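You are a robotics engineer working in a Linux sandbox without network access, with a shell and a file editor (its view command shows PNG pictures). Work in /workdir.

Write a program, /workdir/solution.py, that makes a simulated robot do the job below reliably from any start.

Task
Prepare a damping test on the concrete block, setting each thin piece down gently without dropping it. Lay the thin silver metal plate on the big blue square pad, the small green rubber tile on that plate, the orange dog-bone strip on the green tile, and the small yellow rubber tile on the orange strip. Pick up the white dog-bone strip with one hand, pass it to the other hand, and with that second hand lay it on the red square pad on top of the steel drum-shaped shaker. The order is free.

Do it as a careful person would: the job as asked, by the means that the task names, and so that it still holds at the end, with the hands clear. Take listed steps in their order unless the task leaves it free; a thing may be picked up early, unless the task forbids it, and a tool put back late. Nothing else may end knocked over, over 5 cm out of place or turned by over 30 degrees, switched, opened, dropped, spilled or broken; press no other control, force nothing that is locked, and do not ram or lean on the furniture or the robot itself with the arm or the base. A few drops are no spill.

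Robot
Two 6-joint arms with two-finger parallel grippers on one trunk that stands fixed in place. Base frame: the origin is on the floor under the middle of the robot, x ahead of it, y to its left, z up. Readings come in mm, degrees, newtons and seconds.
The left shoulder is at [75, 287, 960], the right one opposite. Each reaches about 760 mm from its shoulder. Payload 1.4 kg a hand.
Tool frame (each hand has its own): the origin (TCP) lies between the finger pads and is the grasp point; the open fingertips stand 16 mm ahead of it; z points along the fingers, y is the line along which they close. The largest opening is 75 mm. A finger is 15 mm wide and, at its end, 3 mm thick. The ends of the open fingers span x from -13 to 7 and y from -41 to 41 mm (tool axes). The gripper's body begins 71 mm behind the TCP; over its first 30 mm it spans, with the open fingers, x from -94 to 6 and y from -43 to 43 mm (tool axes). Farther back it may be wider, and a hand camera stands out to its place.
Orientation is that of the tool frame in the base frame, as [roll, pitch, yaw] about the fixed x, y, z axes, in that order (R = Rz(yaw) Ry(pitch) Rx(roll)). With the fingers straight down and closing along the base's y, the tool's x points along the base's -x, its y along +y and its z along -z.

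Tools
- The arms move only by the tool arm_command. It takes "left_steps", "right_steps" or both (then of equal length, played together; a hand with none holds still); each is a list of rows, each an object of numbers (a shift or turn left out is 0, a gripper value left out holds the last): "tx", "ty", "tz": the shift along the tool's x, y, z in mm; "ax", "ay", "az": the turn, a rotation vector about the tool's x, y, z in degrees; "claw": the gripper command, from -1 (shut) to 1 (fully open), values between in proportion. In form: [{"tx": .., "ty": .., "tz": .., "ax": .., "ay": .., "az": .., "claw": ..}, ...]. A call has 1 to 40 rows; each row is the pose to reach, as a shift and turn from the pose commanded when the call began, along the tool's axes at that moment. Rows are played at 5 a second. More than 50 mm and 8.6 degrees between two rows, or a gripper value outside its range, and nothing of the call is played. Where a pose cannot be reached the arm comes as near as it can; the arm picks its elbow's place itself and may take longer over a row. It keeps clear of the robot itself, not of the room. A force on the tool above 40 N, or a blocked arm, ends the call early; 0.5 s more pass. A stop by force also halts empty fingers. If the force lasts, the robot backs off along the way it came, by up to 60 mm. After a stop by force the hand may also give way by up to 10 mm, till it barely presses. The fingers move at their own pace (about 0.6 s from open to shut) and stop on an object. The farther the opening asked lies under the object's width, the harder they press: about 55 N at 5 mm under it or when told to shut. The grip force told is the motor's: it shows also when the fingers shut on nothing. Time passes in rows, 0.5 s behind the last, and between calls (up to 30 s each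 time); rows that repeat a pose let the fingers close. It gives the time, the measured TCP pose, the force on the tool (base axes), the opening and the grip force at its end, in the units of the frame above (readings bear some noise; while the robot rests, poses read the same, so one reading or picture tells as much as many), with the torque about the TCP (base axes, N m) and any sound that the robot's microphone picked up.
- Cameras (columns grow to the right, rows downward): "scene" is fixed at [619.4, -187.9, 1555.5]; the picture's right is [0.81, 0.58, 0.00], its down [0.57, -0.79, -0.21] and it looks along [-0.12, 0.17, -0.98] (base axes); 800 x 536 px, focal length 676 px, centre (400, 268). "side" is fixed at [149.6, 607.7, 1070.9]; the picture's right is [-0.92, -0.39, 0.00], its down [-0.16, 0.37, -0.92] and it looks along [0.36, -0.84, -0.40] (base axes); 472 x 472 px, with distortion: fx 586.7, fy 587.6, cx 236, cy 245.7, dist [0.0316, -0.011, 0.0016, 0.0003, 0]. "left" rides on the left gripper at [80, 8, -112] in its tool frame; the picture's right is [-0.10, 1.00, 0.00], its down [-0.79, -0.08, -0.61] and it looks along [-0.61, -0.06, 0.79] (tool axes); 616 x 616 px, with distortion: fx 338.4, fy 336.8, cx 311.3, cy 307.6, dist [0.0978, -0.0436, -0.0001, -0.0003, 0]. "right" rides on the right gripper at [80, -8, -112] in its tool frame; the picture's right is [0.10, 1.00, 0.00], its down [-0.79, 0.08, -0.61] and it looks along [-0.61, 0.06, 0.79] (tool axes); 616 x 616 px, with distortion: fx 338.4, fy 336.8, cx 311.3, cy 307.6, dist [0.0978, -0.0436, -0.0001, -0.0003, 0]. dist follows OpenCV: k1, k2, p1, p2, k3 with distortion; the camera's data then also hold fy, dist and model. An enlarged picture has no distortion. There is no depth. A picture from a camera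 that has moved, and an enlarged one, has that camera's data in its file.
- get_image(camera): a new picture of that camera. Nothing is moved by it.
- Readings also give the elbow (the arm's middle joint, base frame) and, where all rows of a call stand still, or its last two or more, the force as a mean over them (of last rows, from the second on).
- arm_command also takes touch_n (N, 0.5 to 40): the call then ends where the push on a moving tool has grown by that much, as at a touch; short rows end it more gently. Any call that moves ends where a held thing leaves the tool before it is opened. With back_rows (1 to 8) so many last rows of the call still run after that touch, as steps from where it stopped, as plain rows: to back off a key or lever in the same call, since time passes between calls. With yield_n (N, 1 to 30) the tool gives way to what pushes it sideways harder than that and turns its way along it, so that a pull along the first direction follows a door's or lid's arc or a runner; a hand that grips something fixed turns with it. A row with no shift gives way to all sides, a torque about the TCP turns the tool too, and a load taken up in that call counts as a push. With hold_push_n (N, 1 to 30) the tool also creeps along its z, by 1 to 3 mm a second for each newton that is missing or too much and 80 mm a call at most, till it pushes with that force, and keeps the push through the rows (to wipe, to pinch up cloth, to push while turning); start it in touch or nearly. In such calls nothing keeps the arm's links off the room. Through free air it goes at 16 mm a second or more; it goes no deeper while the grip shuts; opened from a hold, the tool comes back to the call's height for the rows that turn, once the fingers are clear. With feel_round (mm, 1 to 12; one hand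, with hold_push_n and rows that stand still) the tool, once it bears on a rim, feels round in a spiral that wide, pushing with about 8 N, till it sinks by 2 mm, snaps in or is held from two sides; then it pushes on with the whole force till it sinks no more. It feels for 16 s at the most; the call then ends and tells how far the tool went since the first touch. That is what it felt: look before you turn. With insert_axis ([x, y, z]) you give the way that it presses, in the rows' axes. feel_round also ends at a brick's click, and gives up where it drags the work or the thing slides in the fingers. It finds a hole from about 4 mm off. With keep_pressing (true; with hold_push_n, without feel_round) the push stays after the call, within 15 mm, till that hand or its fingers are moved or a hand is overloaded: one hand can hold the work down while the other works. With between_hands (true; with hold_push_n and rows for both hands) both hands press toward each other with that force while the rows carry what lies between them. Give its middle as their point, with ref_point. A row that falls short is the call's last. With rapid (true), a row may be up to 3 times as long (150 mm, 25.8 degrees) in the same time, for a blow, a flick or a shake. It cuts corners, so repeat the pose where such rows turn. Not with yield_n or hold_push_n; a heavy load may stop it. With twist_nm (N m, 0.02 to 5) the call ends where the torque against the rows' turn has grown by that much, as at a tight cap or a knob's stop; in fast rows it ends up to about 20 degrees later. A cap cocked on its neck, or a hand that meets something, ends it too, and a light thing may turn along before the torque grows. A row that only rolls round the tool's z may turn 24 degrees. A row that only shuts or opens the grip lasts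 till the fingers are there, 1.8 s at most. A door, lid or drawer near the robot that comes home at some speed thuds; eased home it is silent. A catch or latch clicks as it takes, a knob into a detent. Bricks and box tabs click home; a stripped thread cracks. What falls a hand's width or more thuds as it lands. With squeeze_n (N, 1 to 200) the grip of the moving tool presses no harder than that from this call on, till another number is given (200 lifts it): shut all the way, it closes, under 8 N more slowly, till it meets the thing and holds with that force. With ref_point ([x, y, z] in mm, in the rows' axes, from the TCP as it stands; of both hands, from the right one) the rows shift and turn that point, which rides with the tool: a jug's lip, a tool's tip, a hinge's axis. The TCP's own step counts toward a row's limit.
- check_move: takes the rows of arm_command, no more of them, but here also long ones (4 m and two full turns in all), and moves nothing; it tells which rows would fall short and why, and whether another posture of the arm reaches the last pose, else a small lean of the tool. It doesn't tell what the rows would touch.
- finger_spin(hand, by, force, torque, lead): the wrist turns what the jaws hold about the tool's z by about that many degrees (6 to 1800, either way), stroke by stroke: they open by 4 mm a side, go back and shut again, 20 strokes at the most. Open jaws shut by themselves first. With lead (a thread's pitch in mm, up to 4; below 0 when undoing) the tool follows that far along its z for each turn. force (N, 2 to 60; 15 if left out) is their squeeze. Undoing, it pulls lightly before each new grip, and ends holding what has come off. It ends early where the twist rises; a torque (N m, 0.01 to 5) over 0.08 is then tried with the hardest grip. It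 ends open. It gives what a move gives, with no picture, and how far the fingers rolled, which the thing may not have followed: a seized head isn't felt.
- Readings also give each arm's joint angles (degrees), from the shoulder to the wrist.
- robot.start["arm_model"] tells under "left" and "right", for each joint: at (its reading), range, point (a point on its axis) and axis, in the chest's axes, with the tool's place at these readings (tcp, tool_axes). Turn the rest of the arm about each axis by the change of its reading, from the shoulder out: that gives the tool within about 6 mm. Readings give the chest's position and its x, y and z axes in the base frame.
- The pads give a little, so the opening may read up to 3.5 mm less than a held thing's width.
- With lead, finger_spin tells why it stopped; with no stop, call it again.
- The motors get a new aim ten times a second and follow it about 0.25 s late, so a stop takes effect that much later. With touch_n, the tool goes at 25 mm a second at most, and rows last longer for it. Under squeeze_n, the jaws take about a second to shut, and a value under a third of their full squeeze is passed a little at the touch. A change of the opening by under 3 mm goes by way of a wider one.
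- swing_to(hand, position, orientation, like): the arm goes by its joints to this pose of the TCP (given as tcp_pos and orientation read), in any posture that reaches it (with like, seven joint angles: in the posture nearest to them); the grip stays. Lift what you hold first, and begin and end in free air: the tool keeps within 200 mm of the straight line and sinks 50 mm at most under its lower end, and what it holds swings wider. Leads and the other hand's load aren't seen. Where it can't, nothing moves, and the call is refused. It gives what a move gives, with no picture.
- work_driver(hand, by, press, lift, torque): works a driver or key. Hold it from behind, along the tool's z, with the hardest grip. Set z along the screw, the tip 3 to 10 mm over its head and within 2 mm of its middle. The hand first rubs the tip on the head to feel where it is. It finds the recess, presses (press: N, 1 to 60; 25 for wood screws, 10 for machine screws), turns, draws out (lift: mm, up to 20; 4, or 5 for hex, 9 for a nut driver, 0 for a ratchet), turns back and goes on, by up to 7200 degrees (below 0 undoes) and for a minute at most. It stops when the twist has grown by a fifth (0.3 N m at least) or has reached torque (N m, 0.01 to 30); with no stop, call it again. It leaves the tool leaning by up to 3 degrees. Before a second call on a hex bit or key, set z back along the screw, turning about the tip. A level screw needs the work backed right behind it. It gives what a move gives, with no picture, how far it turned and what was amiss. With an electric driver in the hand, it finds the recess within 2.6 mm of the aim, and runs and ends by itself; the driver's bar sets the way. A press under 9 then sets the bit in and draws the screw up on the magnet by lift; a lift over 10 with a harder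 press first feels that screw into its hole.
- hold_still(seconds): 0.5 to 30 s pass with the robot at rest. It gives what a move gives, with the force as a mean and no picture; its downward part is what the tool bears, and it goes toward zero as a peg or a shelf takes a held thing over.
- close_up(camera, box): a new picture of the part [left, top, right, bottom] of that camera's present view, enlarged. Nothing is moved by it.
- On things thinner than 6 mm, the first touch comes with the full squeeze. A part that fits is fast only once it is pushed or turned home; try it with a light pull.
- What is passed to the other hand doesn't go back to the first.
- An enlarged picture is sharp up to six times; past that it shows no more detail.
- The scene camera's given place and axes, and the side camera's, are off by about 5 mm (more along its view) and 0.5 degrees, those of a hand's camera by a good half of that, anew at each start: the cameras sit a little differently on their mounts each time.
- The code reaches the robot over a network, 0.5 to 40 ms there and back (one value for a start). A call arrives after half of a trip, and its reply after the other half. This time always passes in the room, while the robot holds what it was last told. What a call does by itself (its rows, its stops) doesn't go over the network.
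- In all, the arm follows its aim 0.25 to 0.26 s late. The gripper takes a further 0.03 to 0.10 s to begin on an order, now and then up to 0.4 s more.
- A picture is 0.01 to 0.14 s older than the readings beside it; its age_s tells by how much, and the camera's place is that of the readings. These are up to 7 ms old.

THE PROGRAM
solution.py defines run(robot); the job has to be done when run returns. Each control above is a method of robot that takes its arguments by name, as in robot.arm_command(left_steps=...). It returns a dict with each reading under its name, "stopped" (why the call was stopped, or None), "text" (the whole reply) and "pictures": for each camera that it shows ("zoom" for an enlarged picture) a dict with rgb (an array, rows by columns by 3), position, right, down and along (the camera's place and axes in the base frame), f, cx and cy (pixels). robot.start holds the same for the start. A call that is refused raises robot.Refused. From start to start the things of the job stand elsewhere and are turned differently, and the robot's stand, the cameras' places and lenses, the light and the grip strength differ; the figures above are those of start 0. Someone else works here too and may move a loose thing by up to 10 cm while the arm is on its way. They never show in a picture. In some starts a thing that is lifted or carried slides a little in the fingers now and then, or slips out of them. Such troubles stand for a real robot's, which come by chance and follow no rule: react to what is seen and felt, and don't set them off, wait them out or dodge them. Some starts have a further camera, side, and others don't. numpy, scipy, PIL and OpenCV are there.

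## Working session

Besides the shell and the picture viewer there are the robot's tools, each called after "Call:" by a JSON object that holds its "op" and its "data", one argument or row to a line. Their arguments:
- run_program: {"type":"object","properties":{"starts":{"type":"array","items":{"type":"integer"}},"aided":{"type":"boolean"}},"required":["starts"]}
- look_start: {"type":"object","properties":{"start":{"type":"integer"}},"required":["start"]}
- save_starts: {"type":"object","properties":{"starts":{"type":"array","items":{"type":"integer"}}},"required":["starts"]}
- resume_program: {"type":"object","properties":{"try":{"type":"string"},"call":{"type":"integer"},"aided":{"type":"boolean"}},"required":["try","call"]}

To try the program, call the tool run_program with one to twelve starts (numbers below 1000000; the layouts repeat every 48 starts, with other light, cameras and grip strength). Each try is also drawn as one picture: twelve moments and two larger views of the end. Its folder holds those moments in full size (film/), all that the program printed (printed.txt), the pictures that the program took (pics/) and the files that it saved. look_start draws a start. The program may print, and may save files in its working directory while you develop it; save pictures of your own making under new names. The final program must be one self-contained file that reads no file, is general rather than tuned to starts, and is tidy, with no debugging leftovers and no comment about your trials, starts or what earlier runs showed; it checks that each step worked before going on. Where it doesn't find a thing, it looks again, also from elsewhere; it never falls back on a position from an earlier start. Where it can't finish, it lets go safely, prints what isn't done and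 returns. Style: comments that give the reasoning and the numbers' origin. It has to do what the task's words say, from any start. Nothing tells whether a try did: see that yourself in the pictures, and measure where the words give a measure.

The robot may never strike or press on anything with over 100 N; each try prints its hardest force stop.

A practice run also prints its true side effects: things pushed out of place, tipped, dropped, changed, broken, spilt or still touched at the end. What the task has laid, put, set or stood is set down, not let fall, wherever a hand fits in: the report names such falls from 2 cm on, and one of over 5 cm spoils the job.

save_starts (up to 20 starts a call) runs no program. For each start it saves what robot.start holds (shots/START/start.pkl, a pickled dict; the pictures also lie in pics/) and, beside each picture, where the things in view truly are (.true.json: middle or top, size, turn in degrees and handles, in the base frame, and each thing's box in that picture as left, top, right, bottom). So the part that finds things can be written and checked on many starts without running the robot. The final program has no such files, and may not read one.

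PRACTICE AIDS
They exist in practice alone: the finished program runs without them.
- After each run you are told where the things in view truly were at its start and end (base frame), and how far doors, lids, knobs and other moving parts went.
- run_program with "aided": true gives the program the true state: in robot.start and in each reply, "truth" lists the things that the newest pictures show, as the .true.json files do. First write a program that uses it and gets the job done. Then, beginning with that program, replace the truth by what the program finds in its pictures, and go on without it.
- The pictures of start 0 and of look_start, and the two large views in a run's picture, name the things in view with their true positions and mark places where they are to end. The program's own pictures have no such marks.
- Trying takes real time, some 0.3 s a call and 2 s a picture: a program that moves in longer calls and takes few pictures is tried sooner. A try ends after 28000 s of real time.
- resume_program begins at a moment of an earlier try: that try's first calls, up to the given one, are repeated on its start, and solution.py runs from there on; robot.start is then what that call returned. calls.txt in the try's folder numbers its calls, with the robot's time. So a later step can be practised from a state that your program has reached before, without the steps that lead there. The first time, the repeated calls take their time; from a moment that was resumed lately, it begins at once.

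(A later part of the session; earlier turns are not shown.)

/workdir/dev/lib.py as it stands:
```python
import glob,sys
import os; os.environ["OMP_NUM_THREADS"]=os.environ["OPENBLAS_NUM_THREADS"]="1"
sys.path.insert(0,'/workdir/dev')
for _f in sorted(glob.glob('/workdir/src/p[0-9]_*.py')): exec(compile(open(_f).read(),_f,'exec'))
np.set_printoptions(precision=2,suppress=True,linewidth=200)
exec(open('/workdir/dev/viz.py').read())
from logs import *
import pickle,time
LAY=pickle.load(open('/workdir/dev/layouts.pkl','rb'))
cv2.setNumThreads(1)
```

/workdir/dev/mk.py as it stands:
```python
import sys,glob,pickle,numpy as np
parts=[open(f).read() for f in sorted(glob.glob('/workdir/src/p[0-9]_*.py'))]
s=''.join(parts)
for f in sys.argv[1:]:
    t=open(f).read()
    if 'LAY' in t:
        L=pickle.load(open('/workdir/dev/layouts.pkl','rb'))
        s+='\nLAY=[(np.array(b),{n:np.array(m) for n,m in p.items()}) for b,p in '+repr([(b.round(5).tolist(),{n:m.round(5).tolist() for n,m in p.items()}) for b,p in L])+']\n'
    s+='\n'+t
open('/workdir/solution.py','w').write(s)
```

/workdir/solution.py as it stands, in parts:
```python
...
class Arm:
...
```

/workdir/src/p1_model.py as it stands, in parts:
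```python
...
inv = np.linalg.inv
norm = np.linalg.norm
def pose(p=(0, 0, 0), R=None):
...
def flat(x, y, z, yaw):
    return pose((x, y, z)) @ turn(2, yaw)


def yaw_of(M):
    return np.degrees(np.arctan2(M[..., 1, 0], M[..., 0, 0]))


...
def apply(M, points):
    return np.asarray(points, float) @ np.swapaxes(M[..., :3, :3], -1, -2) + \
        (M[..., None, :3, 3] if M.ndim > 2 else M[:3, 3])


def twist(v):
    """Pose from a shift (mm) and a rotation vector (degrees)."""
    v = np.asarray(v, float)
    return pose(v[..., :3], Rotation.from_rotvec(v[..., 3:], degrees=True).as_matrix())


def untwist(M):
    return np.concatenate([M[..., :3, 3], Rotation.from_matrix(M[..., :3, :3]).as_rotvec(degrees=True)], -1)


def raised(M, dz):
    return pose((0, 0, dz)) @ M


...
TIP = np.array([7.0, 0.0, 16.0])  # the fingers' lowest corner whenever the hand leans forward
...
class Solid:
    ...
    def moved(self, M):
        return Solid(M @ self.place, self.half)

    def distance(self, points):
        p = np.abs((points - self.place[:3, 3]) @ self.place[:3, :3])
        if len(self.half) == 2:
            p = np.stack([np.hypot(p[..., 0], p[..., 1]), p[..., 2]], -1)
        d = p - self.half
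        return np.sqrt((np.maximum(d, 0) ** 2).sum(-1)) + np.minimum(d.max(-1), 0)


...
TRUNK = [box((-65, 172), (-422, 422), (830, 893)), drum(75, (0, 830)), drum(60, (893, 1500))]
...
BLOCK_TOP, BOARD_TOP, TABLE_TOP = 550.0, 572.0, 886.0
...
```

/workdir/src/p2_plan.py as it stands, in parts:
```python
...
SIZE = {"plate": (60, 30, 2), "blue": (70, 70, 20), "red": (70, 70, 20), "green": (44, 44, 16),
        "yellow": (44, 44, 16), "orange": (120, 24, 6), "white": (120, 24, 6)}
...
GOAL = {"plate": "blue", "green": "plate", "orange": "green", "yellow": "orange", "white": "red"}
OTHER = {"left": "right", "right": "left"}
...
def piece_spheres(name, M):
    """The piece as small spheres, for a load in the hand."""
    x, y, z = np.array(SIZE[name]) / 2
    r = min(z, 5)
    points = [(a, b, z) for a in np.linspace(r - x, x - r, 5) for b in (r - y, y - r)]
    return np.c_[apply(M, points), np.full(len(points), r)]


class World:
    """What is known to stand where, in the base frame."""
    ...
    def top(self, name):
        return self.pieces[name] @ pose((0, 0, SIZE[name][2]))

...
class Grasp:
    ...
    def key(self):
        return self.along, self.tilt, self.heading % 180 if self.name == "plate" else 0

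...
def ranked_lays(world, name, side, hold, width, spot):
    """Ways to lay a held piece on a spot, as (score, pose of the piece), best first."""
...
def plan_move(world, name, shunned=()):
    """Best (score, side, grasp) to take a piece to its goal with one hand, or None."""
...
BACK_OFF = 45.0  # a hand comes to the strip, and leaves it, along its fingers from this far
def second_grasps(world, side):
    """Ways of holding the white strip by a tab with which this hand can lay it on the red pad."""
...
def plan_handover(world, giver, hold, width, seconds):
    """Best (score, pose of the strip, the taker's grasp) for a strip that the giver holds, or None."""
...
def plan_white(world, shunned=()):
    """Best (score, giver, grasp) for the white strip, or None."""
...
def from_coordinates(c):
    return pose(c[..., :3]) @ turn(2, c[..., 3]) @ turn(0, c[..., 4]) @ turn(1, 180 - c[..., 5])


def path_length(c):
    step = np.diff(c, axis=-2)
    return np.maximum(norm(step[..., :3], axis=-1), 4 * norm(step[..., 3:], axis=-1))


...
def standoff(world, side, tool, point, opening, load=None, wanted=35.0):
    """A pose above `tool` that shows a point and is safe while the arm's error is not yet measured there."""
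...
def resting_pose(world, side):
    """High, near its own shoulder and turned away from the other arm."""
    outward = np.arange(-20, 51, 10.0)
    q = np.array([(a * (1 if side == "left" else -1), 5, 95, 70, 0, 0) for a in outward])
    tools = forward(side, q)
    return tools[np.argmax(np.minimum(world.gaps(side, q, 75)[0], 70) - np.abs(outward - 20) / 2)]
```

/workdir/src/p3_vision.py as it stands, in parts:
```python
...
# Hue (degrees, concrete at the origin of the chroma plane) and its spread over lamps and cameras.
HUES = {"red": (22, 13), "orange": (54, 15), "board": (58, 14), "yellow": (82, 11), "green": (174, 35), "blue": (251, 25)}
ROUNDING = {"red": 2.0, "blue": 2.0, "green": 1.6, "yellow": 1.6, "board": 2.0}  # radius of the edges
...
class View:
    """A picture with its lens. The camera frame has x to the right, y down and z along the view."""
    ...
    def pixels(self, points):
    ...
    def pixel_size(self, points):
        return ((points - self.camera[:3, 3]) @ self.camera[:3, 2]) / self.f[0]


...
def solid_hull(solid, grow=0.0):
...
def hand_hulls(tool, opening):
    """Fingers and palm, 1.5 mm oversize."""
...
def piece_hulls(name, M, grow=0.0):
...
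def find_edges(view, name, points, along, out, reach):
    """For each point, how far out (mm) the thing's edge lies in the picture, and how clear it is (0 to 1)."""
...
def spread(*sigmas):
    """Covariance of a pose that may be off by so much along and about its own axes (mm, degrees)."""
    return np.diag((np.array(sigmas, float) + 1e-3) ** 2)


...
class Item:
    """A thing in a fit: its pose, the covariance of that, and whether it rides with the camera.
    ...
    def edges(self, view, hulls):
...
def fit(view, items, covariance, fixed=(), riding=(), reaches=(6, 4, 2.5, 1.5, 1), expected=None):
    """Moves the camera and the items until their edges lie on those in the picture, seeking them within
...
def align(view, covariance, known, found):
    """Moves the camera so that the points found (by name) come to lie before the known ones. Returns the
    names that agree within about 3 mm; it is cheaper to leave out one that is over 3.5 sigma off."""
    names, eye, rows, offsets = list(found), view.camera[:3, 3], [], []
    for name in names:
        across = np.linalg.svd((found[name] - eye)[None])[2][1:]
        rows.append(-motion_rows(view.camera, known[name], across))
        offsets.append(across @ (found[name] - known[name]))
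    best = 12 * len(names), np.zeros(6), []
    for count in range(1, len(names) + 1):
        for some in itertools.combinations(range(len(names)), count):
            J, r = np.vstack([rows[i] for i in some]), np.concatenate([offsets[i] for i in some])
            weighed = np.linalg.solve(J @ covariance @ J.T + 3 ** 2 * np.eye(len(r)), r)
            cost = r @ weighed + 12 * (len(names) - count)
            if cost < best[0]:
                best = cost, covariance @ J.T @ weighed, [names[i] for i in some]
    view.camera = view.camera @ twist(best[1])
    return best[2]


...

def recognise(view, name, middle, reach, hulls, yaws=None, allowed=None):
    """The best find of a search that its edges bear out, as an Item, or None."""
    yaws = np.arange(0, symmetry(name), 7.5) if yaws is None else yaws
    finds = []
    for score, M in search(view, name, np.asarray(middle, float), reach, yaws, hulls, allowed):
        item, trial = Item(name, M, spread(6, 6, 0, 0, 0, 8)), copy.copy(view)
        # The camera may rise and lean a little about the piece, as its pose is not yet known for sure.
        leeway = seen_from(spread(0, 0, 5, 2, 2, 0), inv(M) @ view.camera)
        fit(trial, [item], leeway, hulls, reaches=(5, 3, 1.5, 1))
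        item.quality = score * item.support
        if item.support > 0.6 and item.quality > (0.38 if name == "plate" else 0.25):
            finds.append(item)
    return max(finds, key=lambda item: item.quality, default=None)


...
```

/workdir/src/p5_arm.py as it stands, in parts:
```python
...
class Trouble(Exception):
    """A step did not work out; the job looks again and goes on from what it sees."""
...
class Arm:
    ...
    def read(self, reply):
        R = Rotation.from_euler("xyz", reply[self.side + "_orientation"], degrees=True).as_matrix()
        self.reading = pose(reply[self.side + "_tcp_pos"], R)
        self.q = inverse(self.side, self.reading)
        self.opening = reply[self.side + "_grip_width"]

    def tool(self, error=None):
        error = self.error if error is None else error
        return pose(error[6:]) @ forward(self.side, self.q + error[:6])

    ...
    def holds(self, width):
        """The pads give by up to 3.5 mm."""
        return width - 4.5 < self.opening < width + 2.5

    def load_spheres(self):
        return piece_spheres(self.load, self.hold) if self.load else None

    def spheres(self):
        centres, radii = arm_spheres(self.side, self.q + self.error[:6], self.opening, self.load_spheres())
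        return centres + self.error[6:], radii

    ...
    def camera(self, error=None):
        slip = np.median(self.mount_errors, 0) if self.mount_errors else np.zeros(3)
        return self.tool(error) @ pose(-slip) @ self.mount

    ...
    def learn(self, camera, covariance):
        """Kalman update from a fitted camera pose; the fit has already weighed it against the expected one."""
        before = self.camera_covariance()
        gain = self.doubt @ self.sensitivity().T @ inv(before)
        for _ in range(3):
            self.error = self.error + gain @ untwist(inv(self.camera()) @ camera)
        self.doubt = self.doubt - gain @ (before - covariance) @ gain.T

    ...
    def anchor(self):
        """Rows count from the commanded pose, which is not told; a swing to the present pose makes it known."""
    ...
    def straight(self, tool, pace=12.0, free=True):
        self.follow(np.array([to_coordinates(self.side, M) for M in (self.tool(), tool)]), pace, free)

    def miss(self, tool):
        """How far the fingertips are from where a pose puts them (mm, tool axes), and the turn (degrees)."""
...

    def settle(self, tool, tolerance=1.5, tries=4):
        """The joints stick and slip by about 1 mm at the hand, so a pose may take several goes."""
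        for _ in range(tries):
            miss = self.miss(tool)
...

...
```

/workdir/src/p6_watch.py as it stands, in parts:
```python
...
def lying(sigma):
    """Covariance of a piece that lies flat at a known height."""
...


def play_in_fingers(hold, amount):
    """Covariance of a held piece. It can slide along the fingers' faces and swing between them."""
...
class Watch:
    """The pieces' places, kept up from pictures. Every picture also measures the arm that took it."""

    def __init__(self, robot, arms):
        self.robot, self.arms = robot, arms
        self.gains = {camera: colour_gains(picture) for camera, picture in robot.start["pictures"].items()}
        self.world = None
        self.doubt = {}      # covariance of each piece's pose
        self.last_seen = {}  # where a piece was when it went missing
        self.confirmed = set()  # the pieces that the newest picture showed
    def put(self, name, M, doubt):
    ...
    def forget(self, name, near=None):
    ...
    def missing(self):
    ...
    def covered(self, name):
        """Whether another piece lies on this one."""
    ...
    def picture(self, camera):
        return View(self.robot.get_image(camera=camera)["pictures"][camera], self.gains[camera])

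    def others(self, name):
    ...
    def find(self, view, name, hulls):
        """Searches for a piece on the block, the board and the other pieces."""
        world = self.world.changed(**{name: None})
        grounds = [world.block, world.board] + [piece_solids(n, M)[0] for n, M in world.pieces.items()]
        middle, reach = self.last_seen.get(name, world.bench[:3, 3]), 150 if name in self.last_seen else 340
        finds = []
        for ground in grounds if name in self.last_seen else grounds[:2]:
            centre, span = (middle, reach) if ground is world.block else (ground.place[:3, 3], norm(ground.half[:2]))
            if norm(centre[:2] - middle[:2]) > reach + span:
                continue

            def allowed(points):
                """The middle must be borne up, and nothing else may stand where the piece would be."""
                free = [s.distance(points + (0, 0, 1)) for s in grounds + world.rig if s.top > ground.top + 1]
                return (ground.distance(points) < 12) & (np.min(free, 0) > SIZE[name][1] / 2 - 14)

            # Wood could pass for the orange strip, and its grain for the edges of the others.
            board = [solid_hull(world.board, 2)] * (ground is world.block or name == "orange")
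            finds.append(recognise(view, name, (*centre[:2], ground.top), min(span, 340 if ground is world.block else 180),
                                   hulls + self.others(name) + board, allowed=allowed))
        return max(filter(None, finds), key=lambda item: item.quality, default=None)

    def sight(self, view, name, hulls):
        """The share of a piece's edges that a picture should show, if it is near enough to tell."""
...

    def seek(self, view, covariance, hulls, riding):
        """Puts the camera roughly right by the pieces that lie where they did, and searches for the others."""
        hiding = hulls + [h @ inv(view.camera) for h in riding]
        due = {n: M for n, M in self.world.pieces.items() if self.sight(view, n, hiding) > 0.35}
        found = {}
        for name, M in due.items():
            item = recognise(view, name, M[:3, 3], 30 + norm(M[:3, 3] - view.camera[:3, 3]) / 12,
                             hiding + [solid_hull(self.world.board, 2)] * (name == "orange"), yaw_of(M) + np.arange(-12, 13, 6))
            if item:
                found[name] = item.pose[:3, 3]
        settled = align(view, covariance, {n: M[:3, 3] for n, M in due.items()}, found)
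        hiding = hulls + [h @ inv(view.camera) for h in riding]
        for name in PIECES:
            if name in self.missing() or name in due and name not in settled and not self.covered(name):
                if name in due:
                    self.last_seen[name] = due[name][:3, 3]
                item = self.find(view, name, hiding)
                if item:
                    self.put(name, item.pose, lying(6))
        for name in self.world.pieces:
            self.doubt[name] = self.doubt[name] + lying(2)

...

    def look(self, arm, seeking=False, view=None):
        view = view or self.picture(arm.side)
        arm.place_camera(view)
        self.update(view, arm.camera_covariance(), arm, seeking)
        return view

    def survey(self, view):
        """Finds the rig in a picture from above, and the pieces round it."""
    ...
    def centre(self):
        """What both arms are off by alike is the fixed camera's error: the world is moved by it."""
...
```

```bash
cd /workdir && python3 - <<'E'
p='src/p3_vision.py'; s=open(p).read()
s=s.replace('''HUES = {"red": (22, 13), "orange": (54, 15), "board": (58, 14), "yellow": (82, 11), "green": (174, 35), "blue": (251, 25)}''','''HUES = {"red": (24, 13), "orange": (58, 15), "board": (63, 13), "yellow": (91, 11), "green": (172, 35), "blue": (252, 25)}''')
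s=s.replace('''        if item.support > 0.6 and item.quality > (0.38 if name == "plate" else 0.25):
''','''        room = all(s.distance(piece_spheres(name, item.pose)[:, :3]).min() > -3 for s in solids)
        if room and item.support > 0.6 and item.quality > (0.38 if name == "plate" else 0.25):
''')
s=s.replace('''def recognise(view, name, middle, reach, hulls, yaws=None, allowed=None):
    """The best find of a search that its edges bear out, as an Item, or None."""''','''def recognise(view, name, middle, reach, hulls, yaws=None, allowed=None, solids=()):
    """The best find of a search that its edges bear out and that lies in none of the solids, as an Item, or None."""''')
open(p,'w').write(s)
p='src/p6_watch.py'; s=open(p).read()
s=s.replace('''            def allowed(points):
                """The middle must be borne up, and nothing else may stand where the piece would be."""
                free = [s.distance(points + (0, 0, 1)) for s in grounds + world.rig if s.top > ground.top + 1]
                return (ground.distance(points) < 12) & (np.min(free, 0) > SIZE[name][1] / 2 - 14)
''','''            higher = [s for s in grounds + world.rig if s.top > ground.top + 1]

            def allowed(points):
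                return (ground.distance(points) < 12) & (np.min([s.distance(points + (0, 0, 1)) for s in higher], 0) > 0)
''')
s=s.replace("hulls + self.others(name) + board, allowed=allowed))","hulls + self.others(name) + board, allowed=allowed, solids=higher))")
s=s.replace('''                continue

            higher''','''                continue
            higher''')
a=s.index('    def seek('); b=s.index('    def look(')
s=s[:a]+'''    def steady(self, view, covariance, hulls):
        """Puts the camera roughly right by the pieces that are found near their places."""
        found = {}
        for name, M in self.world.pieces.items():
            if self.sight(view, name, hulls) > 0.35:
                reach = 30 + norm(M[:3, 3] - view.camera[:3, 3]) / 12  # what 5 degrees make at that distance
                masks = hulls + [solid_hull(self.world.board, 2)] * (name == "orange")
                item = recognise(view, name, M[:3, 3], reach, masks, yaw_of(M) + np.arange(-12, 13, 6))
                if item:
                    found[name] = item.pose[:3, 3]
        align(view, covariance, {n: self.world.pieces[n][:3, 3] for n in found}, found)

    def update(self, view, covariance, arm=None, seeking=False):
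        """Fits all that is known to a picture from an arm's camera or a fixed one. Seeking, it allows for
        a camera that is well off and for pieces that have been moved."""
        expected = view.camera
        hulls = [solid_hull(s, 1) for s in self.world.rig + TRUNK]
        hulls += [h for other in self.arms.values() if other is not arm for h in other.hulls()]
        riding = hand_hulls(inv(expected) @ arm.tool(), arm.opening) if arm else []
        in_hand = inv(expected) @ arm.tool() @ arm.hold if arm and arm.load else None

        def hiding():
            return hulls + [h @ inv(view.camera) for h in riding + ([] if in_hand is None else piece_hulls(arm.load, in_hand, 3))]

        def fitted():
            items = [Item(n, M, self.doubt[n] + lying(2 if seeking else 0.3)) for n, M in self.world.pieces.items()]
            items.append(Item("board", raised(self.world.bench, BLOCK_TOP), spread(1.5, 1.5, 0, 0, 0, 0.4)))
            if in_hand is not None:
                doubt = arm.hold_doubt + play_in_fingers(arm.hold, 1 if seeking else 0.3)
                items.append(Item(arm.load, view.camera @ in_hand, doubt, held=True))
            left = fit(view, items, covariance, hulls, riding, (9, 7, 5, 3.5, 2.5, 1.5, 1)[0 if seeking else 2:], expected)
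            self.confirmed = {item.name for item in items if item.seen > 0.15 and item.support > 0.5}
            return items, left

        if seeking:
            self.steady(view, covariance, hiding())
        items, left = fitted()
        if seeking:
            changed = False
            for item in items:
                if item.name in self.world.pieces and item.support < 0.65 and not self.covered(item.name) \\
                        and self.sight(view, item.name, hiding()) > 0.35:
                    self.last_seen[item.name] = self.world.pieces[item.name][:3, 3]
                    changed |= self.refind(view, item.name, hiding(), item.support < 0.25 and item.seen > 0.6)
            for name in self.missing():
                changed |= self.refind(view, name, hiding(), False)
            if changed:
                items, left = fitted()
        if arm and self.confirmed - {arm.load}:
            arm.learn(view.camera, left)
        for item in items:
            if item.name not in self.confirmed:
                continue
            if item.held:
                arm.hold, arm.hold_doubt = inv(arm.tool()) @ arm.camera() @ inv(view.camera) @ item.pose, item.covariance
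            elif item.name == "board":
                self.world = World(raised(item.pose, -BLOCK_TOP), self.world.pieces)
            else:
                self.put(item.name, item.pose, item.covariance)
        return items

    def refind(self, view, name, hulls, gone):
        """Searches for a piece, and tells whether that changed anything. A place counts as empty only from near by."""
        item = self.find(view, name, hulls)
        if item:
            self.put(name, item.pose, lying(6))
        elif gone and view.pixel_size(self.last_seen[name]) < 1.2:
            self.forget(name)
        return bool(item or gone)

'''+s[b:]
open(p,'w').write(s)
p='src/p3_vision.py'; s=open(p).read()
s=s.replace('''    """Moves the camera so that the points found (by name) come to lie before the known ones. Returns the
    names that agree within about 3 mm; it is cheaper to leave out one that is over 3.5 sigma off."""''','''    """Moves the camera so that the points found (by name) come to lie before the known ones, each within
    about 3 mm. One that is more than 3.5 sigma off is left out: that piece may have been moved."""''')
s=s.replace("best = 12 * len(names), np.zeros(6), []","best = 12 * len(names), np.zeros(6)").replace("best = cost, covariance @ J.T @ weighed, [names[i] for i in some]","best = cost, covariance @ J.T @ weighed").replace('''    view.camera = view.camera @ twist(best[1])
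    return best[2]
''','''    view.camera = view.camera @ twist(best[1])
''')
open(p,'w').write(s)
E
cd dev && (python3 t_watch.py $(seq 0 29) > /tmp/a.txt 2>&1 & python3 t_watch.py $(seq 30 59) > /tmp/b.txt 2>&1; wait); cat /tmp/a.txt /tmp/b.txt | paste - - | sed -E 's/\[[^]]{30,}\]//g' | grep -E '!|---|NO|Err' ; tail -2 /tmp/a.txt
```

```text
 0 d[-3. -4.] b[0. 6. 0.] re 2.1  bl 1.1  gr 1.3  ye 1.4  or ---  wh 1.8  pl 0.3  |l bbgopwy |r bbgopwy 	    d[-3.  0.] b[0. 4. 0.] re 1.7  bl 0.7  gr 0.0  ye 0.5  or 0.5  wh 1.0  pl 1.4    7.0 4.2
 2 d[-3. -0.] b[-2. -2. -1.] re 1.8  bl 1.4  gr 1.6  ye ---  or 0.5  wh 2.1  pl 2.2  |l bbgopw |r bbgp 	    d[3. 0.] b[-2. -1. -1.] re 1.5  bl 1.0  gr 1.3  ye ---  or 1.4  wh 1.5  pl 2.8    6.2 2.1
 4 d[-5. 10.] b[-1.  0. -1.] re 2.8  bl 2.4  gr ---  ye ---  or 0.4  wh 1.1  pl 2.2  |l bbgopw |r bbgow 	    d[2. 4.] b[-2. -0. -0.] re 2.8  bl 0.7  gr 1.6  ye ---  or 0.7  wh 1.4  pl 3.0    6.1 3.3
 6 d[ 1. -7.] b[1. 6. 0.] re 1.9  bl 0.8  gr 0.6  ye 0.1  or 0.4  wh 0.1  pl ---  |l bgopwy |r bbgopry 	    d[ 1. -4.] b[0. 5. 0.] re 1.2  bl 0.8  gr 0.2  ye 0.4  or 2.2  wh 0.7  pl 3.3    6.0 3.0
 8 d[-8. -8.] b[-0. -0. -1.] re 3.9  bl 3.0  gr 0.8  ye ---  or 0.6  wh 0.3  pl 2.4  |l bbgopw |r bbgop 	    d[ 1. -3.] b[-2. -1. -0.] re 3.9  bl 0.4  gr 0.4  ye ---  or 0.3  wh 0.3  pl 1.3    5.5 3.2
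10 d[8. 4.] b[0. 2. 1.] re 1.1  bl 0.9  gr 0.3  ye ---  or 0.0  wh ---  pl 1.7  |l bbgoprw |r  	    d[ 7. -0.] b[-0.  3.  0.] re 1.1  bl 0.8  gr 1.6  ye ---  or 0.7  wh 0.7  pl 1.4    7.4 4.5
13 d[-13.  -3.] b[ 0. -1. -1.] re 3.2  bl 0.7  gr 0.2  ye ---  or 0.5  wh 0.0  pl 0.1  |l bbgopw |r bbgopw 	    d[-8. -2.] b[-1. -1. -0.] re 2.8  bl 0.8  gr 1.0  ye ---  or 0.6  wh 0.4  pl 0.7    7.1 3.4
14 d[-1. -5.] b[-0.  5.  1.] re 2.6  bl 2.9  gr 0.6  ye ---  or 0.5  wh 1.1  pl 0.8  |l bbgopw |r bbgopw 	    d[-2. -5.] b[2. 1. 1.] re 3.3  bl 0.5  gr 1.0  ye ---  or 0.3  wh 1.0  pl 1.1    7.2 3.2
15 d[ -6. -16.] b[1. 1. 1.] re 5.5  bl 2.0  gr 0.4  ye ---  or 2.9  wh 2.4  pl 1.0  |l bbgopw |r bbgoprw 	    d[-4. -9.] b[2. 1. 1.] re 4.9  bl 1.4  gr 0.1  ye ---  or 1.0  wh 1.1  pl 4.2    6.7 2.9
17 d[-1. -3.] b[ 0. -0. -0.] re 2.3  bl 0.2  gr 0.4  ye ---  or 2.3  wh 0.6  pl 0.6  |l bbgopw |r bbgprw 	    d[-1.  0.] b[-1. -1. -0.] re 1.9  bl 0.4  gr 0.8  ye ---  or 1.4  wh 0.2  pl 0.2    6.0 3.2
20 d[-2. -5.] b[-0.  3. -1.] re 0.4  bl 0.6  gr 0.5  ye ---  or 1.3  wh 1.0  pl 0.6  |l bbgopw |r bbgop 	    d[-1. -3.] b[-0.  0. -0.] re 1.0  bl 1.4  gr 1.2  ye ---  or 1.2  wh 0.1  pl 1.1    6.0 3.5
25 d[-13.   8.] b[-2.  1. -2.] re 1.6  bl 2.1  gr 1.4  ye 0.3  or 0.3  wh 0.8  pl ---  |l bbgopwy |r bbgoprwy 	    d[-4.  2.] b[-2. -0. -1.] re 3.1  bl 1.7  gr 3.2  ye 0.0  or 1.6  wh 2.5  pl 3.3    5.7 3.9
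26 d[-4.  4.] b[ 0.  4. -1.] re 0.8  bl 2.5  gr 0.7  ye ---  or 0.4  wh 0.9  pl 0.8  |l bbgopw |r bbgopw 	    d[-4.  1.] b[-1.  0. -0.] re 1.7  bl 0.8  gr 1.2  ye ---  or 0.4  wh 0.3  pl 0.2    6.3 2.1
31 d[-7.  1.] b[ 1. -2. -1.] re 4.7  bl 1.4  gr 3.1  ye ---  or 3.3  wh 1.6  pl 2.5  |l bbgopw |r bbgopw 	    d[-1. -1.] b[-0. -2. -1.] re 4.9  bl 0.4  gr 0.8  ye ---  or 2.3  wh 0.7  pl 3.3    5.1 2.5
33 d[-5. -4.] b[1. 0. 0.] re 2.8  bl 0.3  gr 0.2  ye 1.6  or 1.1  wh ---  pl 1.1  |l bbgopwy |r bbgopwy 	    d[ 1. -6.] b[-0. -0.  0.] re 3.0  bl 0.8  gr 0.5  ye 1.3  or 1.6  wh 0.2  pl 4.3    7.8 5.3
35 d[ 1. 11.] b[0. 0. 0.] re 3.3  bl 0.2  gr 0.9  ye 1.0  or 0.3  wh ---  pl 0.4  |l bbgopwy |r bbgopry 	    d[2. 4.] b[0. 1. 0.] re 4.3  bl 1.6  gr 1.1  ye 0.0  or 0.9  wh 3.8  pl 1.4    6.4 4.5
37 d[  2. -12.] b[1. 0. 1.] re 3.0  bl 1.4  gr 0.7  ye ---  or 1.2  wh 0.3  pl 1.7  |l bbgow |r bbgop 	    d[ 1. -9.] b[1. 0. 1.] re 2.9  bl 0.5  gr 2.2  ye ---  or 0.9  wh 0.6  pl 2.1    6.0 3.1
38 d[-1. -6.] b[ 2.  0. -0.] re 0.8  bl 0.0  gr ---  ye ---  or 0.9  wh 0.9  pl 0.6  |l w |r bbopw 	    d[ 0. -0.] b[ 1. -1. -0.] re 0.0  bl 0.5  gr ---  ye ---  or 1.5  wh 0.1  pl 0.6    6.7 2.9
39 d[ 3. -5.] b[ 1.  6. -0.] re 2.8  bl 0.4  gr 0.3  ye ---  or 0.2  wh 0.2  pl 0.9  |l bgopw |r bgop 	    d[1. 1.] b[ 0.  6. -0.] re 2.0  bl 0.5  gr 0.5  ye ---  or 0.3  wh 0.3  pl 2.0    6.7 3.2
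40 d[-3.  5.] b[-1. -0. -1.] re 2.9  bl 1.5  gr 1.4  ye ---  or 0.7  wh 0.5  pl 1.0  |l bbgopw |r bbgopw 	    d[-4. -1.] b[-1. -2. -0.] re 3.2  bl 0.7  gr 1.4  ye ---  or 1.5  wh 1.1  pl 1.5    7.1 3.2
42 d[2. 4.] b[ 1.  0. -0.] re 1.3  bl 0.3  gr 1.5  ye ---  or 1.4  wh 1.0  pl 1.0  |l bbgopw |r bbgop 	    d[5. 3.] b[-1. -1. -0.] re 1.2  bl 1.2  gr 1.3  ye ---  or 0.3  wh 0.7  pl 1.3    6.5 3.7
44 d[-14.  -2.] b[-0. -1. -1.] re 1.6  bl 1.4  gr 0.1  ye ---  or 2.0  wh 0.5  pl ---  |l bbgopw |r bbgopw 	    d[-7. -1.] b[-2. -0. -0.] re 1.5  bl 0.5  gr 1.8  ye ---  or 1.6  wh 0.6  pl 3.5    6.8 3.8
45 d[-3.  6.] b[ 1. -1.  1.] re 0.8  bl 0.4  gr 1.7  ye ---  or 1.1  wh 1.3  pl 0.9  |l bbgopw |r bbp 	    d[-2.  5.] b[-0.  0.  1.] re 0.9  bl 1.7  gr 1.7  ye ---  or 1.7  wh 0.7  pl 1.4    5.8 3.0
46 d[ 3. -1.] b[-1. -1.  0.] re 3.7  bl 1.2  gr 2.6  ye ---  or 0.3  wh 0.7  pl 4.2  |l bbgopw |r bbgopw 	    d[ 4. -2.] b[-1. -0.  0.] re 3.8  bl 1.1  gr 2.2  ye ---  or 0.6  wh 0.2  pl 2.3    6.3 2.8
50 d[-2.  1.] b[-1. -1. -0.] re 2.3  bl 1.3  gr 0.8  ye ---  or 1.0  wh 0.9  pl 1.4  |l bbgopw |r bbgp 	    d[3. 1.] b[-1. -0. -0.] re 2.0  bl 0.8  gr 1.0  ye ---  or 1.6  wh 0.9  pl 1.9    6.7 2.4
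52 d[ 6. 12.] b[ 2.  0. -0.] re 2.4  bl 2.7  gr ---  ye ---  or 0.8  wh 1.6  pl 2.4  |l bbgopw |r bbgow 	    d[10.  5.] b[-0.  0. -0.] re 2.7  bl 0.5  gr 1.7  ye ---  or 0.5  wh 2.1  pl 2.4    7.2 2.9
56 d[-0.  0.] b[1. 1. 1.] re 2.2  bl 0.1  gr 0.4  ye ---  or 0.7  wh 0.6  pl 1.5  |l bbgopw |r bbgop 	    d[1. 2.] b[0. 1. 1.] re 2.5  bl 0.6  gr 0.5  ye ---  or 1.7  wh 0.1  pl 1.0    5.1 2.5
58 d[-9. -6.] b[0. 1. 1.] re 3.8  bl 0.4  gr 0.2  ye ---  or 1.2  wh ---  pl 0.0  |l bbgoprw |r  	    d[-7. -7.] b[-0.  1.  1.] re 3.9  bl 1.0  gr 0.1  ye ---  or 1.8  wh 2.8  pl 0.9    6.8 3.1
29 d[1. 9.] b[-0. -1.  0.] re 5.0  bl 1.5  gr 0.5  ye 0.9  or 0.7  wh 0.8  pl 1.3  |l bbgopwy |r bbgopwy 
    d[3. 3.] b[-0. -0. -0.] re 5.1  bl 0.7  gr 1.2  ye 0.0  or 0.0  wh 0.4  pl 3.5  [ 0.2 -0.1 -0.1 -0.6 -0.4  0.8  3.4  0.2 -0.2] [ 0.4 -0.5 -0.7 -0.6 -0.6  0.2 -3.4 -0.2  1.4] 5.7 1.7
```

```bash
cd /workdir && python3 - <<'E'
p='src/p6_watch.py'; s=open(p).read()
s=s.replace('''            finds.append(recognise(view, name, (*centre[:2], ground.top), min(span, 340 if ground is world.block else 180),
                                   hulls + self.others(name) + board, allowed=allowed, solids=higher))
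''','''            finds.append(recognise(view, name, (*centre[:2], ground.top), span, hulls + self.others(name) + board,
                                   allowed=allowed, solids=higher))
''')
open(p,'w').write(s)
E
cat > src/p7_job.py <<'E'


# ----------------------------------------------------------------------------
# The job
# ----------------------------------------------------------------------------
ORDER = ("white", "plate", "green", "orange", "yellow")  # the white strip first: no stack is in the way yet
# How far from the middle of its goal a piece may lie (mm) and still be well borne up.
LEEWAY = {"white": 28, "plate": 12, "green": 8, "orange": 10, "yellow": 12}
PRESS = 2.5  # mm that a hand is sent beyond a touch; the soft arm makes about 2 N of it


class Job:
    def __init__(self, robot):
        self.robot = robot
        self.arms = {side: Arm(robot, side) for side in OTHER}
        self.watch = Watch(robot, self.arms)
        self.shunned = {name: set() for name in ORDER}  # grasps that have failed
        self.second_hand = None  # the hand that the white strip has been passed to

    @property
    def world(self):
        return self.watch.world

    def other(self, arm):
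        return self.arms[OTHER[arm.side]]

    def placed(self, name):
        pieces, goal = self.world.pieces, GOAL[name]
        if name not in pieces or goal not in pieces or goal in GOAL and not self.placed(goal):
            return False
        offset = pieces[name][:3, 3] - self.world.top(goal)[:3, 3]
        return abs(offset[2]) < 1 and norm(offset[:2]) < LEEWAY[name]

    # Getting about

    def travel(self, arm, tool, pace=38.0):
        opening = max(arm.opening, 37.5 * (arm.claw + 1))
        corners, _ = plan_path(self.world, arm.side, arm.tool(), tool, opening, arm.load_spheres(), other=self.other(arm).spheres())
        arm.follow(corners, pace * (0.7 if arm.load else 1))

    def park(self, arm):
        tool = resting_pose(self.world, arm.side)
        if norm(arm.miss(tool)[:3]) > 40:
            self.travel(arm, tool)

    def begin(self):
        pictures = self.robot.start["pictures"]
        if not self.watch.survey(View(pictures["scene"], self.watch.gains["scene"])):
            raise Trouble("the shaker was not found")
        for side, arm in self.arms.items():
            self.watch.look(arm, True, View(pictures[side], self.watch.gains[side]))
            arm.anchor()
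        self.watch.centre()

    def hunt(self, name):
        raise Trouble(f"the {name} piece was not found")

    # Picking up

    def fetch(self, name):
        for needed in (name, GOAL[name]):
            if needed not in self.world.pieces:
                return self.hunt(needed)
        plan = plan_white(self.world, self.shunned[name]) if name == "white" else plan_move(self.world, name, self.shunned[name])
        if plan is None:
            raise Trouble(f"no hand can take the {name} piece")
        self.pick(self.arms[plan[1]], plan[2])

    def pick(self, arm, grasp):
        name, planned = grasp.name, self.world.pieces[grasp.name]

        def aim(height):
            if name not in self.watch.confirmed:
                raise Trouble(f"the {name} piece is not to be seen")
            return raised(self.world.pieces[name] @ grasp.tool(), height)

        self.park(self.other(arm))
        arm.claw = grasp.opening / 37.5 - 1
        self.travel(arm, standoff(self.world, arm.side, planned @ grasp.tool(), planned[:3, 3], grasp.opening))
        self.watch.look(arm, seeking=True)
        change = untwist(inv(planned) @ self.world.pieces.get(name, planned))
        if norm(change[:3]) > 10 or abs(change[5]) > 8:
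            return  # it has been moved: the next step plans anew
        if norm(arm.miss(aim(30))[:3]) > 40:
            self.travel(arm, aim(40), 25)
            self.watch.look(arm, seeking=True)
        arm.straight(aim(SIZE[name][2] + 6), 14)
        self.watch.look(arm)
        arm.settle(aim(SIZE[name][2] + 5), 2.0)
        thin = grasp.height == 0
        arm.straight(aim(-PRESS * thin), 5, free=not thin)
        self.watch.look(arm)
        arm.grip(0)
        if not arm.holds(grasp.width):
            self.shunned[name].add((arm.side, grasp.heading) + grasp.key())
            raise Trouble(f"the fingers shut to {arm.opening:.0f} mm on the {name} piece")
        arm.load, arm.hold, arm.width, arm.hold_doubt = name, grasp.hold(), grasp.width, play_in_fingers(grasp.hold(), 1)
        self.watch.forget(name)
        arm.straight(raised(arm.tool(), 30), 8)
        self.watch.look(arm)

    # Laying down

    def choose_lay(self, arm):
        name = arm.load
        lays = ranked_lays(self.world, name, arm.side, arm.hold, arm.width, self.world.top(GOAL[name]))
        if not lays:
            raise Trouble(f"the {name} piece cannot be laid as it is held")
        if name == "orange" and "yellow" in self.world.pieces:
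            # The strip overhangs the stack, and must leave room to take the yellow tile and to lay it.
            def outlook(lay):
                plan = plan_move(self.world.changed(orange=lay[1]), "yellow")
                return min(lay[0], 0.7) + min(plan[0], 0.6) if plan else -9
            lays = [max([lay for lay in lays if lay[0] > lays[0][0] - 0.4][:9], key=outlook)]
        return inv(self.world.top(GOAL[name])) @ lays[0][1]

    def lay(self, arm):
        name, goal = arm.load, GOAL[arm.load]
        if goal not in self.world.pieces:
            return self.hunt(goal)
        planned, on_goal = self.world.top(goal), self.choose_lay(arm)

        def aim(height):
            if goal not in self.world.pieces:
                raise Trouble(f"the {goal} piece is not to be seen")
            return raised(self.world.top(goal) @ on_goal @ inv(arm.hold), height)

        self.park(self.other(arm))
        self.travel(arm, standoff(self.world, arm.side, aim(-10), planned[:3, 3], arm.width, arm.load_spheres(), 28))
        self.watch.look(arm, seeking=True)
        change = untwist(inv(planned) @ self.world.top(goal)) if goal in self.world.pieces else np.full(6, 99)
        if norm(change[:3]) > 10 or abs(change[5]) > 8:
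            return
        if norm(arm.miss(aim(20))[:3]) > 35:
            self.travel(arm, aim(28), 25)
            self.watch.look(arm, seeking=True)
        arm.straight(aim(8), 10)
        self.watch.look(arm)
        arm.settle(aim(6), 1.2)
        self.watch.look(arm)
        arm.straight(aim(-1.5), 2.5, free=False)
        self.watch.look(arm)
        self.release(arm)

    def release(self, arm):
        name, place = arm.load, arm.tool() @ arm.hold
        arm.load = None
        arm.grip(arm.width + 10)
        self.watch.put(name, flat(*place[:2, 3], self.world.top(GOAL[name])[2, 3], yaw_of(place)), lying(3))
        arm.straight(raised(arm.tool(), 40), 8)
        self.watch.look(arm, seeking=True)

    # The handover

    def hand_over(self, giver):
        taker = self.other(giver)
        plan = plan_handover(self.world, giver.side, giver.hold, giver.width, second_grasps(self.world, taker.side))
        if plan is None:
            raise Trouble("the white strip cannot be passed as it is held")
        _, place, grasp = plan
        self.travel(giver, place @ inv(giver.hold))
        self.watch.look(giver, seeking=True)
        self.watch.put("white", giver.tool() @ giver.hold, spread(4, 4, 4, 2, 2, 3))

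        def aim(back):
            return self.world.pieces["white"] @ grasp.tool() @ pose((0, 0, 3 - back))

        try:
            taker.claw = 44 / 37.5 - 1
            self.travel(taker, raised(aim(BACK_OFF), 10))
            self.watch.look(taker, seeking=True)
            taker.straight(aim(18), 10)
            self.watch.look(taker)
            taker.settle(aim(16))
            taker.straight(aim(0), 6)
            self.watch.look(taker)
            taker.settle(aim(0))
            taker.grip(0)
            if not taker.holds(grasp.width):
                raise Trouble("the second hand missed the white strip")
            hold = inv(taker.tool()) @ self.world.pieces["white"]
        finally:
            self.watch.forget("white")
        giver.load = None
        taker.load, taker.hold, taker.width, taker.hold_doubt = "white", hold, grasp.width, play_in_fingers(hold, 1.5)
        self.second_hand = taker.side
        giver.grip(giver.width + 16)
        giver.straight(giver.tool() @ pose((0, 0, -BACK_OFF)), 12)
        self.park(giver)
        self.watch.look(taker, seeking=True)

    # The whole

    def undone(self):
        return [name for name in ORDER if not self.placed(name)]

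    def step(self):
        holder = next((arm for arm in self.arms.values() if arm.load), None)
        if holder is None:
            self.fetch(self.undone()[0])
        elif holder.load == "white" and holder.side != self.second_hand:
            self.hand_over(holder)
        else:
            self.lay(holder)

    def work(self):
        self.begin()
        for _ in range(16):
            if not self.undone():
                break
            self.step()
        for arm in self.arms.values():
            self.park(arm)


def run(robot):
    Job(robot).work()
E
cat > exp/debug.py <<'E'
import pickle,time,traceback
np.set_printoptions(precision=1,suppress=True,linewidth=250)
def draw(view,items,hulls=(),scale=1,gamma=1):
    im=np.clip(view.rgb,0,255).astype(np.uint8).copy()
    own=[i.hulls() for i in items]
    for k,it in enumerate(items):
        it=copy.copy(it); P,T,W=it.edges(view,list(hulls)+[h for j,hs in enumerate(own) if j!=k for h in hs])
        if len(P)<1: continue
        t,c=find_edges(view,it.name,P,T,W,max(1,1.5*np.median(view.pixel_size(P))))
        for p,tt,cc,px in zip(P,t,c,view.pixel_size(P)):
            u=view.pixels(p); ok=cc>.3 and abs(tt)<2.2*np.hypot(.5*px,.25)
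            cv2.circle(im,tuple((u*16).round().astype(int)),16,(0,255,255) if ok else (255,0,255),-1,cv2.LINE_AA,4)
    return im
class Dbg: n=0; calls=0; f=None; last=None; t=0; step=''; truth=None; log=[]; job=None
def L(*a):
    if Dbg.f is None: Dbg.f=open('trace.txt','w')
    print(f'[{Dbg.calls:3d} {Dbg.t:5.1f}]',*a,file=Dbg.f,flush=True)
class Spy:
    def __init__(s,r): s.r=r; s.start=r.start; s.Refused=r.Refused
    def __getattr__(s,k):
        f=getattr(s.r,k)
        def g(**kw):
            Dbg.calls+=1; r=f(**kw); Dbg.t=r.get('time',Dbg.t); Dbg.truth=r.get('truth',Dbg.truth); Dbg.reply=r
            if r.get('stopped') or 'sound' in r.get('text','').lower() or 'thud' in r.get('text',''): L('  !!',k,r.get('stopped'),[l for l in r['text'].split('\n') if 'sound' in l.lower() or 'thud' in l])
            if k=='get_image':
                p=dict(r['pictures'][kw['camera']]); p['rgb']=None; Dbg.pic=p
            return r
        return g
_fit=fit
def fit(view,items,covariance,fixed=(),riding=(),*a,**k):
    Dbg.last=(fixed,riding); return _fit(view,items,covariance,fixed,riding,*a,**k)
_update=Watch.update
def update(self,view,covariance,arm=None,seeking=False):
    t0=time.process_time(); before=arm.tool() if arm else None; P0=dict(self.world.pieces); h0=arm.hold if arm and arm.load else None
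    if arm: Dbg.log.append(pickle.dumps(dict(n=Dbg.n,call=Dbg.calls,camera=view.camera,cov=covariance,seeking=seeking,side=arm.side,pic=getattr(Dbg,'pic',None),watch={k:v for k,v in vars(self).items() if k not in('robot','arms','world')},world=(self.world.bench,self.world.pieces),arms={s:{k:v for k,v in vars(a).items() if k!='robot'} for s,a in self.arms.items()})))
    items=_update(self,view,covariance,arm,seeking)
    hulls=[solid_hull(s,1) for s in self.world.rig]+[h for o in self.arms.values() if o is not arm for h in o.hulls()]+(hand_hulls(arm.tool(),arm.opening) if arm else [])
    im=draw(view,items,hulls); cv2.putText(im,f'{Dbg.n} {Dbg.step}',(4,im.shape[0]-8),0,.7,(255,255,0),2); cv2.imwrite(f'o{Dbg.n:03d}.jpg',im[...,::-1],[1,88])
    s=f'look{Dbg.n}{"S" if seeking else " "} {arm.side[0] if arm else "-"} '+' '.join(f'{"*" if i.held else ""}{i.name[:2]}{i.support:.1f}/{i.seen:.1f}' for i in items if i.seen>.1)
    if arm: s+=f' tip{apply(arm.tool(),TIP)} d{untwist(inv(before@pose(TIP))@arm.tool()@pose(TIP))}'
    for n,M in self.world.pieces.items():
        d=untwist(inv(P0[n])@M) if n in P0 else None
        if d is None or norm(d)>2.5: s+=f' {n[:2]}->{M[:3,3]}'+('' if d is None else f'{d}')
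    s+=''.join(f' LOST {n}' for n in P0 if n not in self.world.pieces)
    if h0 is not None:
        M=arm.tool()@arm.hold; s+=f' dhold{untwist(inv(h0)@arm.hold)}'
        if GOAL[arm.load] in self.world.pieces: s+=f' off{M[:3,3]-self.world.top(GOAL[arm.load])[:3,3]} lev{np.degrees(M[2,:2])}'
    L(s,'%.1fs'%(time.process_time()-t0)); Dbg.n+=1
    return items
Watch.update=update
_follow=Arm.follow
def follow(self,corners,pace,free=True):
    _follow(self,corners,pace,free); m=self.miss(from_coordinates(corners[-1])); r=Dbg.reply
    L(f'  move {self.side[0]} len{path_length(corners).sum():.0f} miss{from_coordinates(corners[-1])[:3,:3]@m[:3]}{m[3:]} F{np.array(r[self.side+"_ft_force"])} w{self.opening:.1f}')
Arm.follow=follow
_grip=Arm.grip
def grip(self,opening,**k):
    t=self.tool(); _grip(self,opening,**k); L(f'  grip {self.side[0]} {opening} -> {self.opening} {Dbg.reply[self.side+"_grasp_force"]}N moved{self.tool()[:3,3]-t[:3,3]}')
Arm.grip=grip
_pp=plan_path
def plan_path(*a,**k):
    t0=time.process_time(); r=_pp(*a,**k); L(f'  path least{r[1]:.0f} {time.process_time()-t0:.1f}s'); return r
def wrapjob(name):
    f=getattr(Job,name)
    def g(self,*a,**k):
        old=Dbg.step; Dbg.step=name+' '+' '.join(x if isinstance(x,str) else x.name if isinstance(x,Grasp) else (x.load or '') if isinstance(x,Arm) else '' for x in a)
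        L('==',Dbg.step,*[x.side for x in a if isinstance(x,Arm)],*[{k:v for k,v in vars(x).items() if k in('heading','along','tilt','lean','skew')} for x in a if isinstance(x,Grasp)])
        try: return f(self,*a,**k)
        except Trouble as e: L('TROUBLE',e); raise
        finally: Dbg.step=old
    setattr(Job,name,g)
for _n in('pick','lay','hand_over','hunt','release','recover','give_up','put_away'):
    if hasattr(Job,_n): wrapjob(_n)
_run=run
def run(robot):
    try: _run(Spy(robot))
    except Exception: L(traceback.format_exc()); print(traceback.format_exc()[-500:])
    finally: pickle.dump(Dbg.log,open('looks.pkl','wb')); print('calls',Dbg.calls,'looks',Dbg.n,'cpu %.0f'%time.process_time())
E
python3 dev/mk.py exp/debug.py
```

```text
(no output)
```

Call:
{"op": "run_program", "data": {
  "starts": [1,3]
}}

```text
start 1: the program ran to its end; ended at 240 s after 135 calls; force stops 0; side effects: none; picture: runs/008_start1/film.png
truly, at the start (base frame, mm): shim middle [439.0, -111.0, 551.0], turned 173.0 degrees; impact pad middle [409.0, -34.0, 560.0], turned -9.0 degrees; rubber sample middle [390.0, 108.0, 558.0], turned -145.0 degrees; tensile coupon middle [619.0, 147.0, 553.0], turned 175.0 degrees; tensile coupon middle [550.0, 195.0, 553.0], turned 0.0 degrees; impact pad middle [620.0, -70.0, 896.0], turned -90.0 degrees; rubber sample middle [485.0, 75.0, 580.0], turned -90.0 degrees; sweep controller level dial middle [407.0, -480.0, 619.0], turned to 0.0 degrees (shut 0.0, open 100.0); sweep controller power switch middle [402.0, -406.0, 616.0], turned to -0.0 degrees (shut 0.0, open 44.0); sweep controller start button middle [412.0, -554.0, 617.0], slid to -0.0 (shut 0.0, open 3.0); specimen shaker table middle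 [623.0, -74.0, 868.0], slid to -0.0 (shut -5.0, open 5.0)
truly, at the end (base frame, mm): shim middle [411.0, -32.0, 571.0], turned -141.0 degrees; impact pad middle [409.0, -34.0, 560.0], turned -9.0 degrees; rubber sample middle [412.0, -31.0, 580.0], turned -140.0 degrees; tensile coupon middle [413.0, -32.0, 591.0], turned 139.0 degrees; tensile coupon middle [617.0, -72.0, 909.0], turned -160.0 degrees; impact pad middle [620.0, -70.0, 896.0], turned -88.0 degrees; rubber sample middle [416.0, -30.0, 602.0], turned -51.0 degrees; sweep controller power switch middle [402.0, -406.0, 616.0], turned to -0.0 degrees (shut 0.0, open 44.0); sweep controller level dial middle [407.0, -480.0, 619.0], turned to 0.0 degrees (shut 0.0, open 100.0); sweep controller start button middle [412.0, -554.0, 617.0], slid to -0.0 (shut 0.0, open 3.0); right wing middle [728.0, 568.0, 979.0], turned to 0.0 degrees (shut -5.0, open 5.0)
truly, parts that move: sweep controller level dial turns from 0 (shut) to 100 (open) degrees: 0 at the start, 0 to 0 on the way, 0 at the end; sweep controller power switch turns from 0 (shut) to 44 (open) degrees: -0 at the start, -0 to -0 on the way, -0 at the end; sweep controller start button slides from 0 (shut) to 3 (open) mm: -0 at the start, -0 to -0 on the way, -0 at the end; specimen shaker table slides from -5 (shut) to 5 (open) mm: -0 at the start, -0.1 to -0 on the way, -0 at the end; grey cooling blower speed dial turns from 0 (shut) to 100 (open) degrees: 0 at the start, 0 to 0 on the way, 0 at the end; right wing turns from -5 (shut) to 5 (open) degrees: 0 at the start, 0 to 0 on the way, 0 at the end
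calls 135 looks 54 cpu 62

start 3: the program ran to its end; ended at 23 s after 7 calls; force stops 0; side effects: none; picture: runs/008_start3/film.png
truly, at the start (base frame, mm): shim middle [440.0, -192.0, 551.0], turned -118.0 degrees; impact pad middle [405.0, -56.0, 560.0], turned 179.0 degrees; rubber sample middle [434.0, 29.0, 558.0], turned 142.0 degrees; tensile coupon middle [550.0, 35.0, 553.0], turned 0.0 degrees; tensile coupon middle [603.0, 103.0, 553.0], turned 172.0 degrees; impact pad middle [620.0, -170.0, 896.0], turned -90.0 degrees; rubber sample middle [485.0, -25.0, 580.0], turned -90.0 degrees; specimen shaker table middle [623.0, -174.0, 868.0], slid to -0.0 (shut -5.0, open 5.0)
truly, at the end (base frame, mm): shim middle [440.0, -192.0, 551.0], turned -118.0 degrees; impact pad middle [405.0, -56.0, 560.0], turned 179.0 degrees; rubber sample middle [434.0, 29.0, 558.0], turned 142.0 degrees; tensile coupon middle [550.0, 35.0, 553.0], turned 0.0 degrees; tensile coupon middle [603.0, 103.0, 553.0], turned 172.0 degrees; impact pad middle [620.0, -170.0, 896.0], turned -90.0 degrees; rubber sample middle [485.0, -25.0, 580.0], turned -90.0 degrees; grey cooling blower speed dial middle [777.0, -115.0, 590.0], turned to 0.0 degrees (shut 0.0, open 100.0); grey cooling blower middle [835.0, -85.0, 595.0], turned -98.0 degrees; grey blower air hose middle [782.0, -194.0, 627.0]; specimen shaker table middle [623.0, -174.0, 868.0], slid to -0.0 (shut -5.0, open 5.0); sweep controller power switch middle [402.0, -506.0, 616.0], turned to -0.0 degrees (shut 0.0, open 44.0); sweep controller level dial middle [407.0, -580.0, 619.0], turned to 0.0 degrees (shut 0.0, open 100.0)
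truly, parts that move: specimen shaker table slides from -5 (shut) to 5 (open) mm: -0 at the start, -0 to -0 on the way, -0 at the end; sweep controller power switch turns from 0 (shut) to 44 (open) degrees: -0 at the start, -0 to -0 on the way, -0 at the end; sweep controller level dial turns from 0 (shut) to 100 (open) degrees: 0 at the start, 0 to 0 on the way, 0 at the end; grey cooling blower speed dial turns from 0 (shut) to 100 (open) degrees: 0 at the start, 0 to 0 on the way, 0 at the end
File "solution.py", line 1461, in fetch
    self.pick(self.arms[plan[1]], plan[2])
    ~~~~~~~~~^^^^^^^^^^^^^^^^^^^^^^^^^^^^^
  File "solution.py", line 1680, in g
    try: return f(self,*a,**k)
                ~^^^^^^^^^^^^^
  File "solution.py", line 1483, in pick
    arm.settle(aim(SIZE[name][2] + 5), 2.0)
               ~~~^^^^^^^^^^^^^^^^^^^
  File "solution.py", line 1468, in aim
    raise Trouble(f"the {name} piece is not to be seen")
<run_path>.Trouble: the white piece is not to be seen

calls 7 looks 5 cpu 14
```

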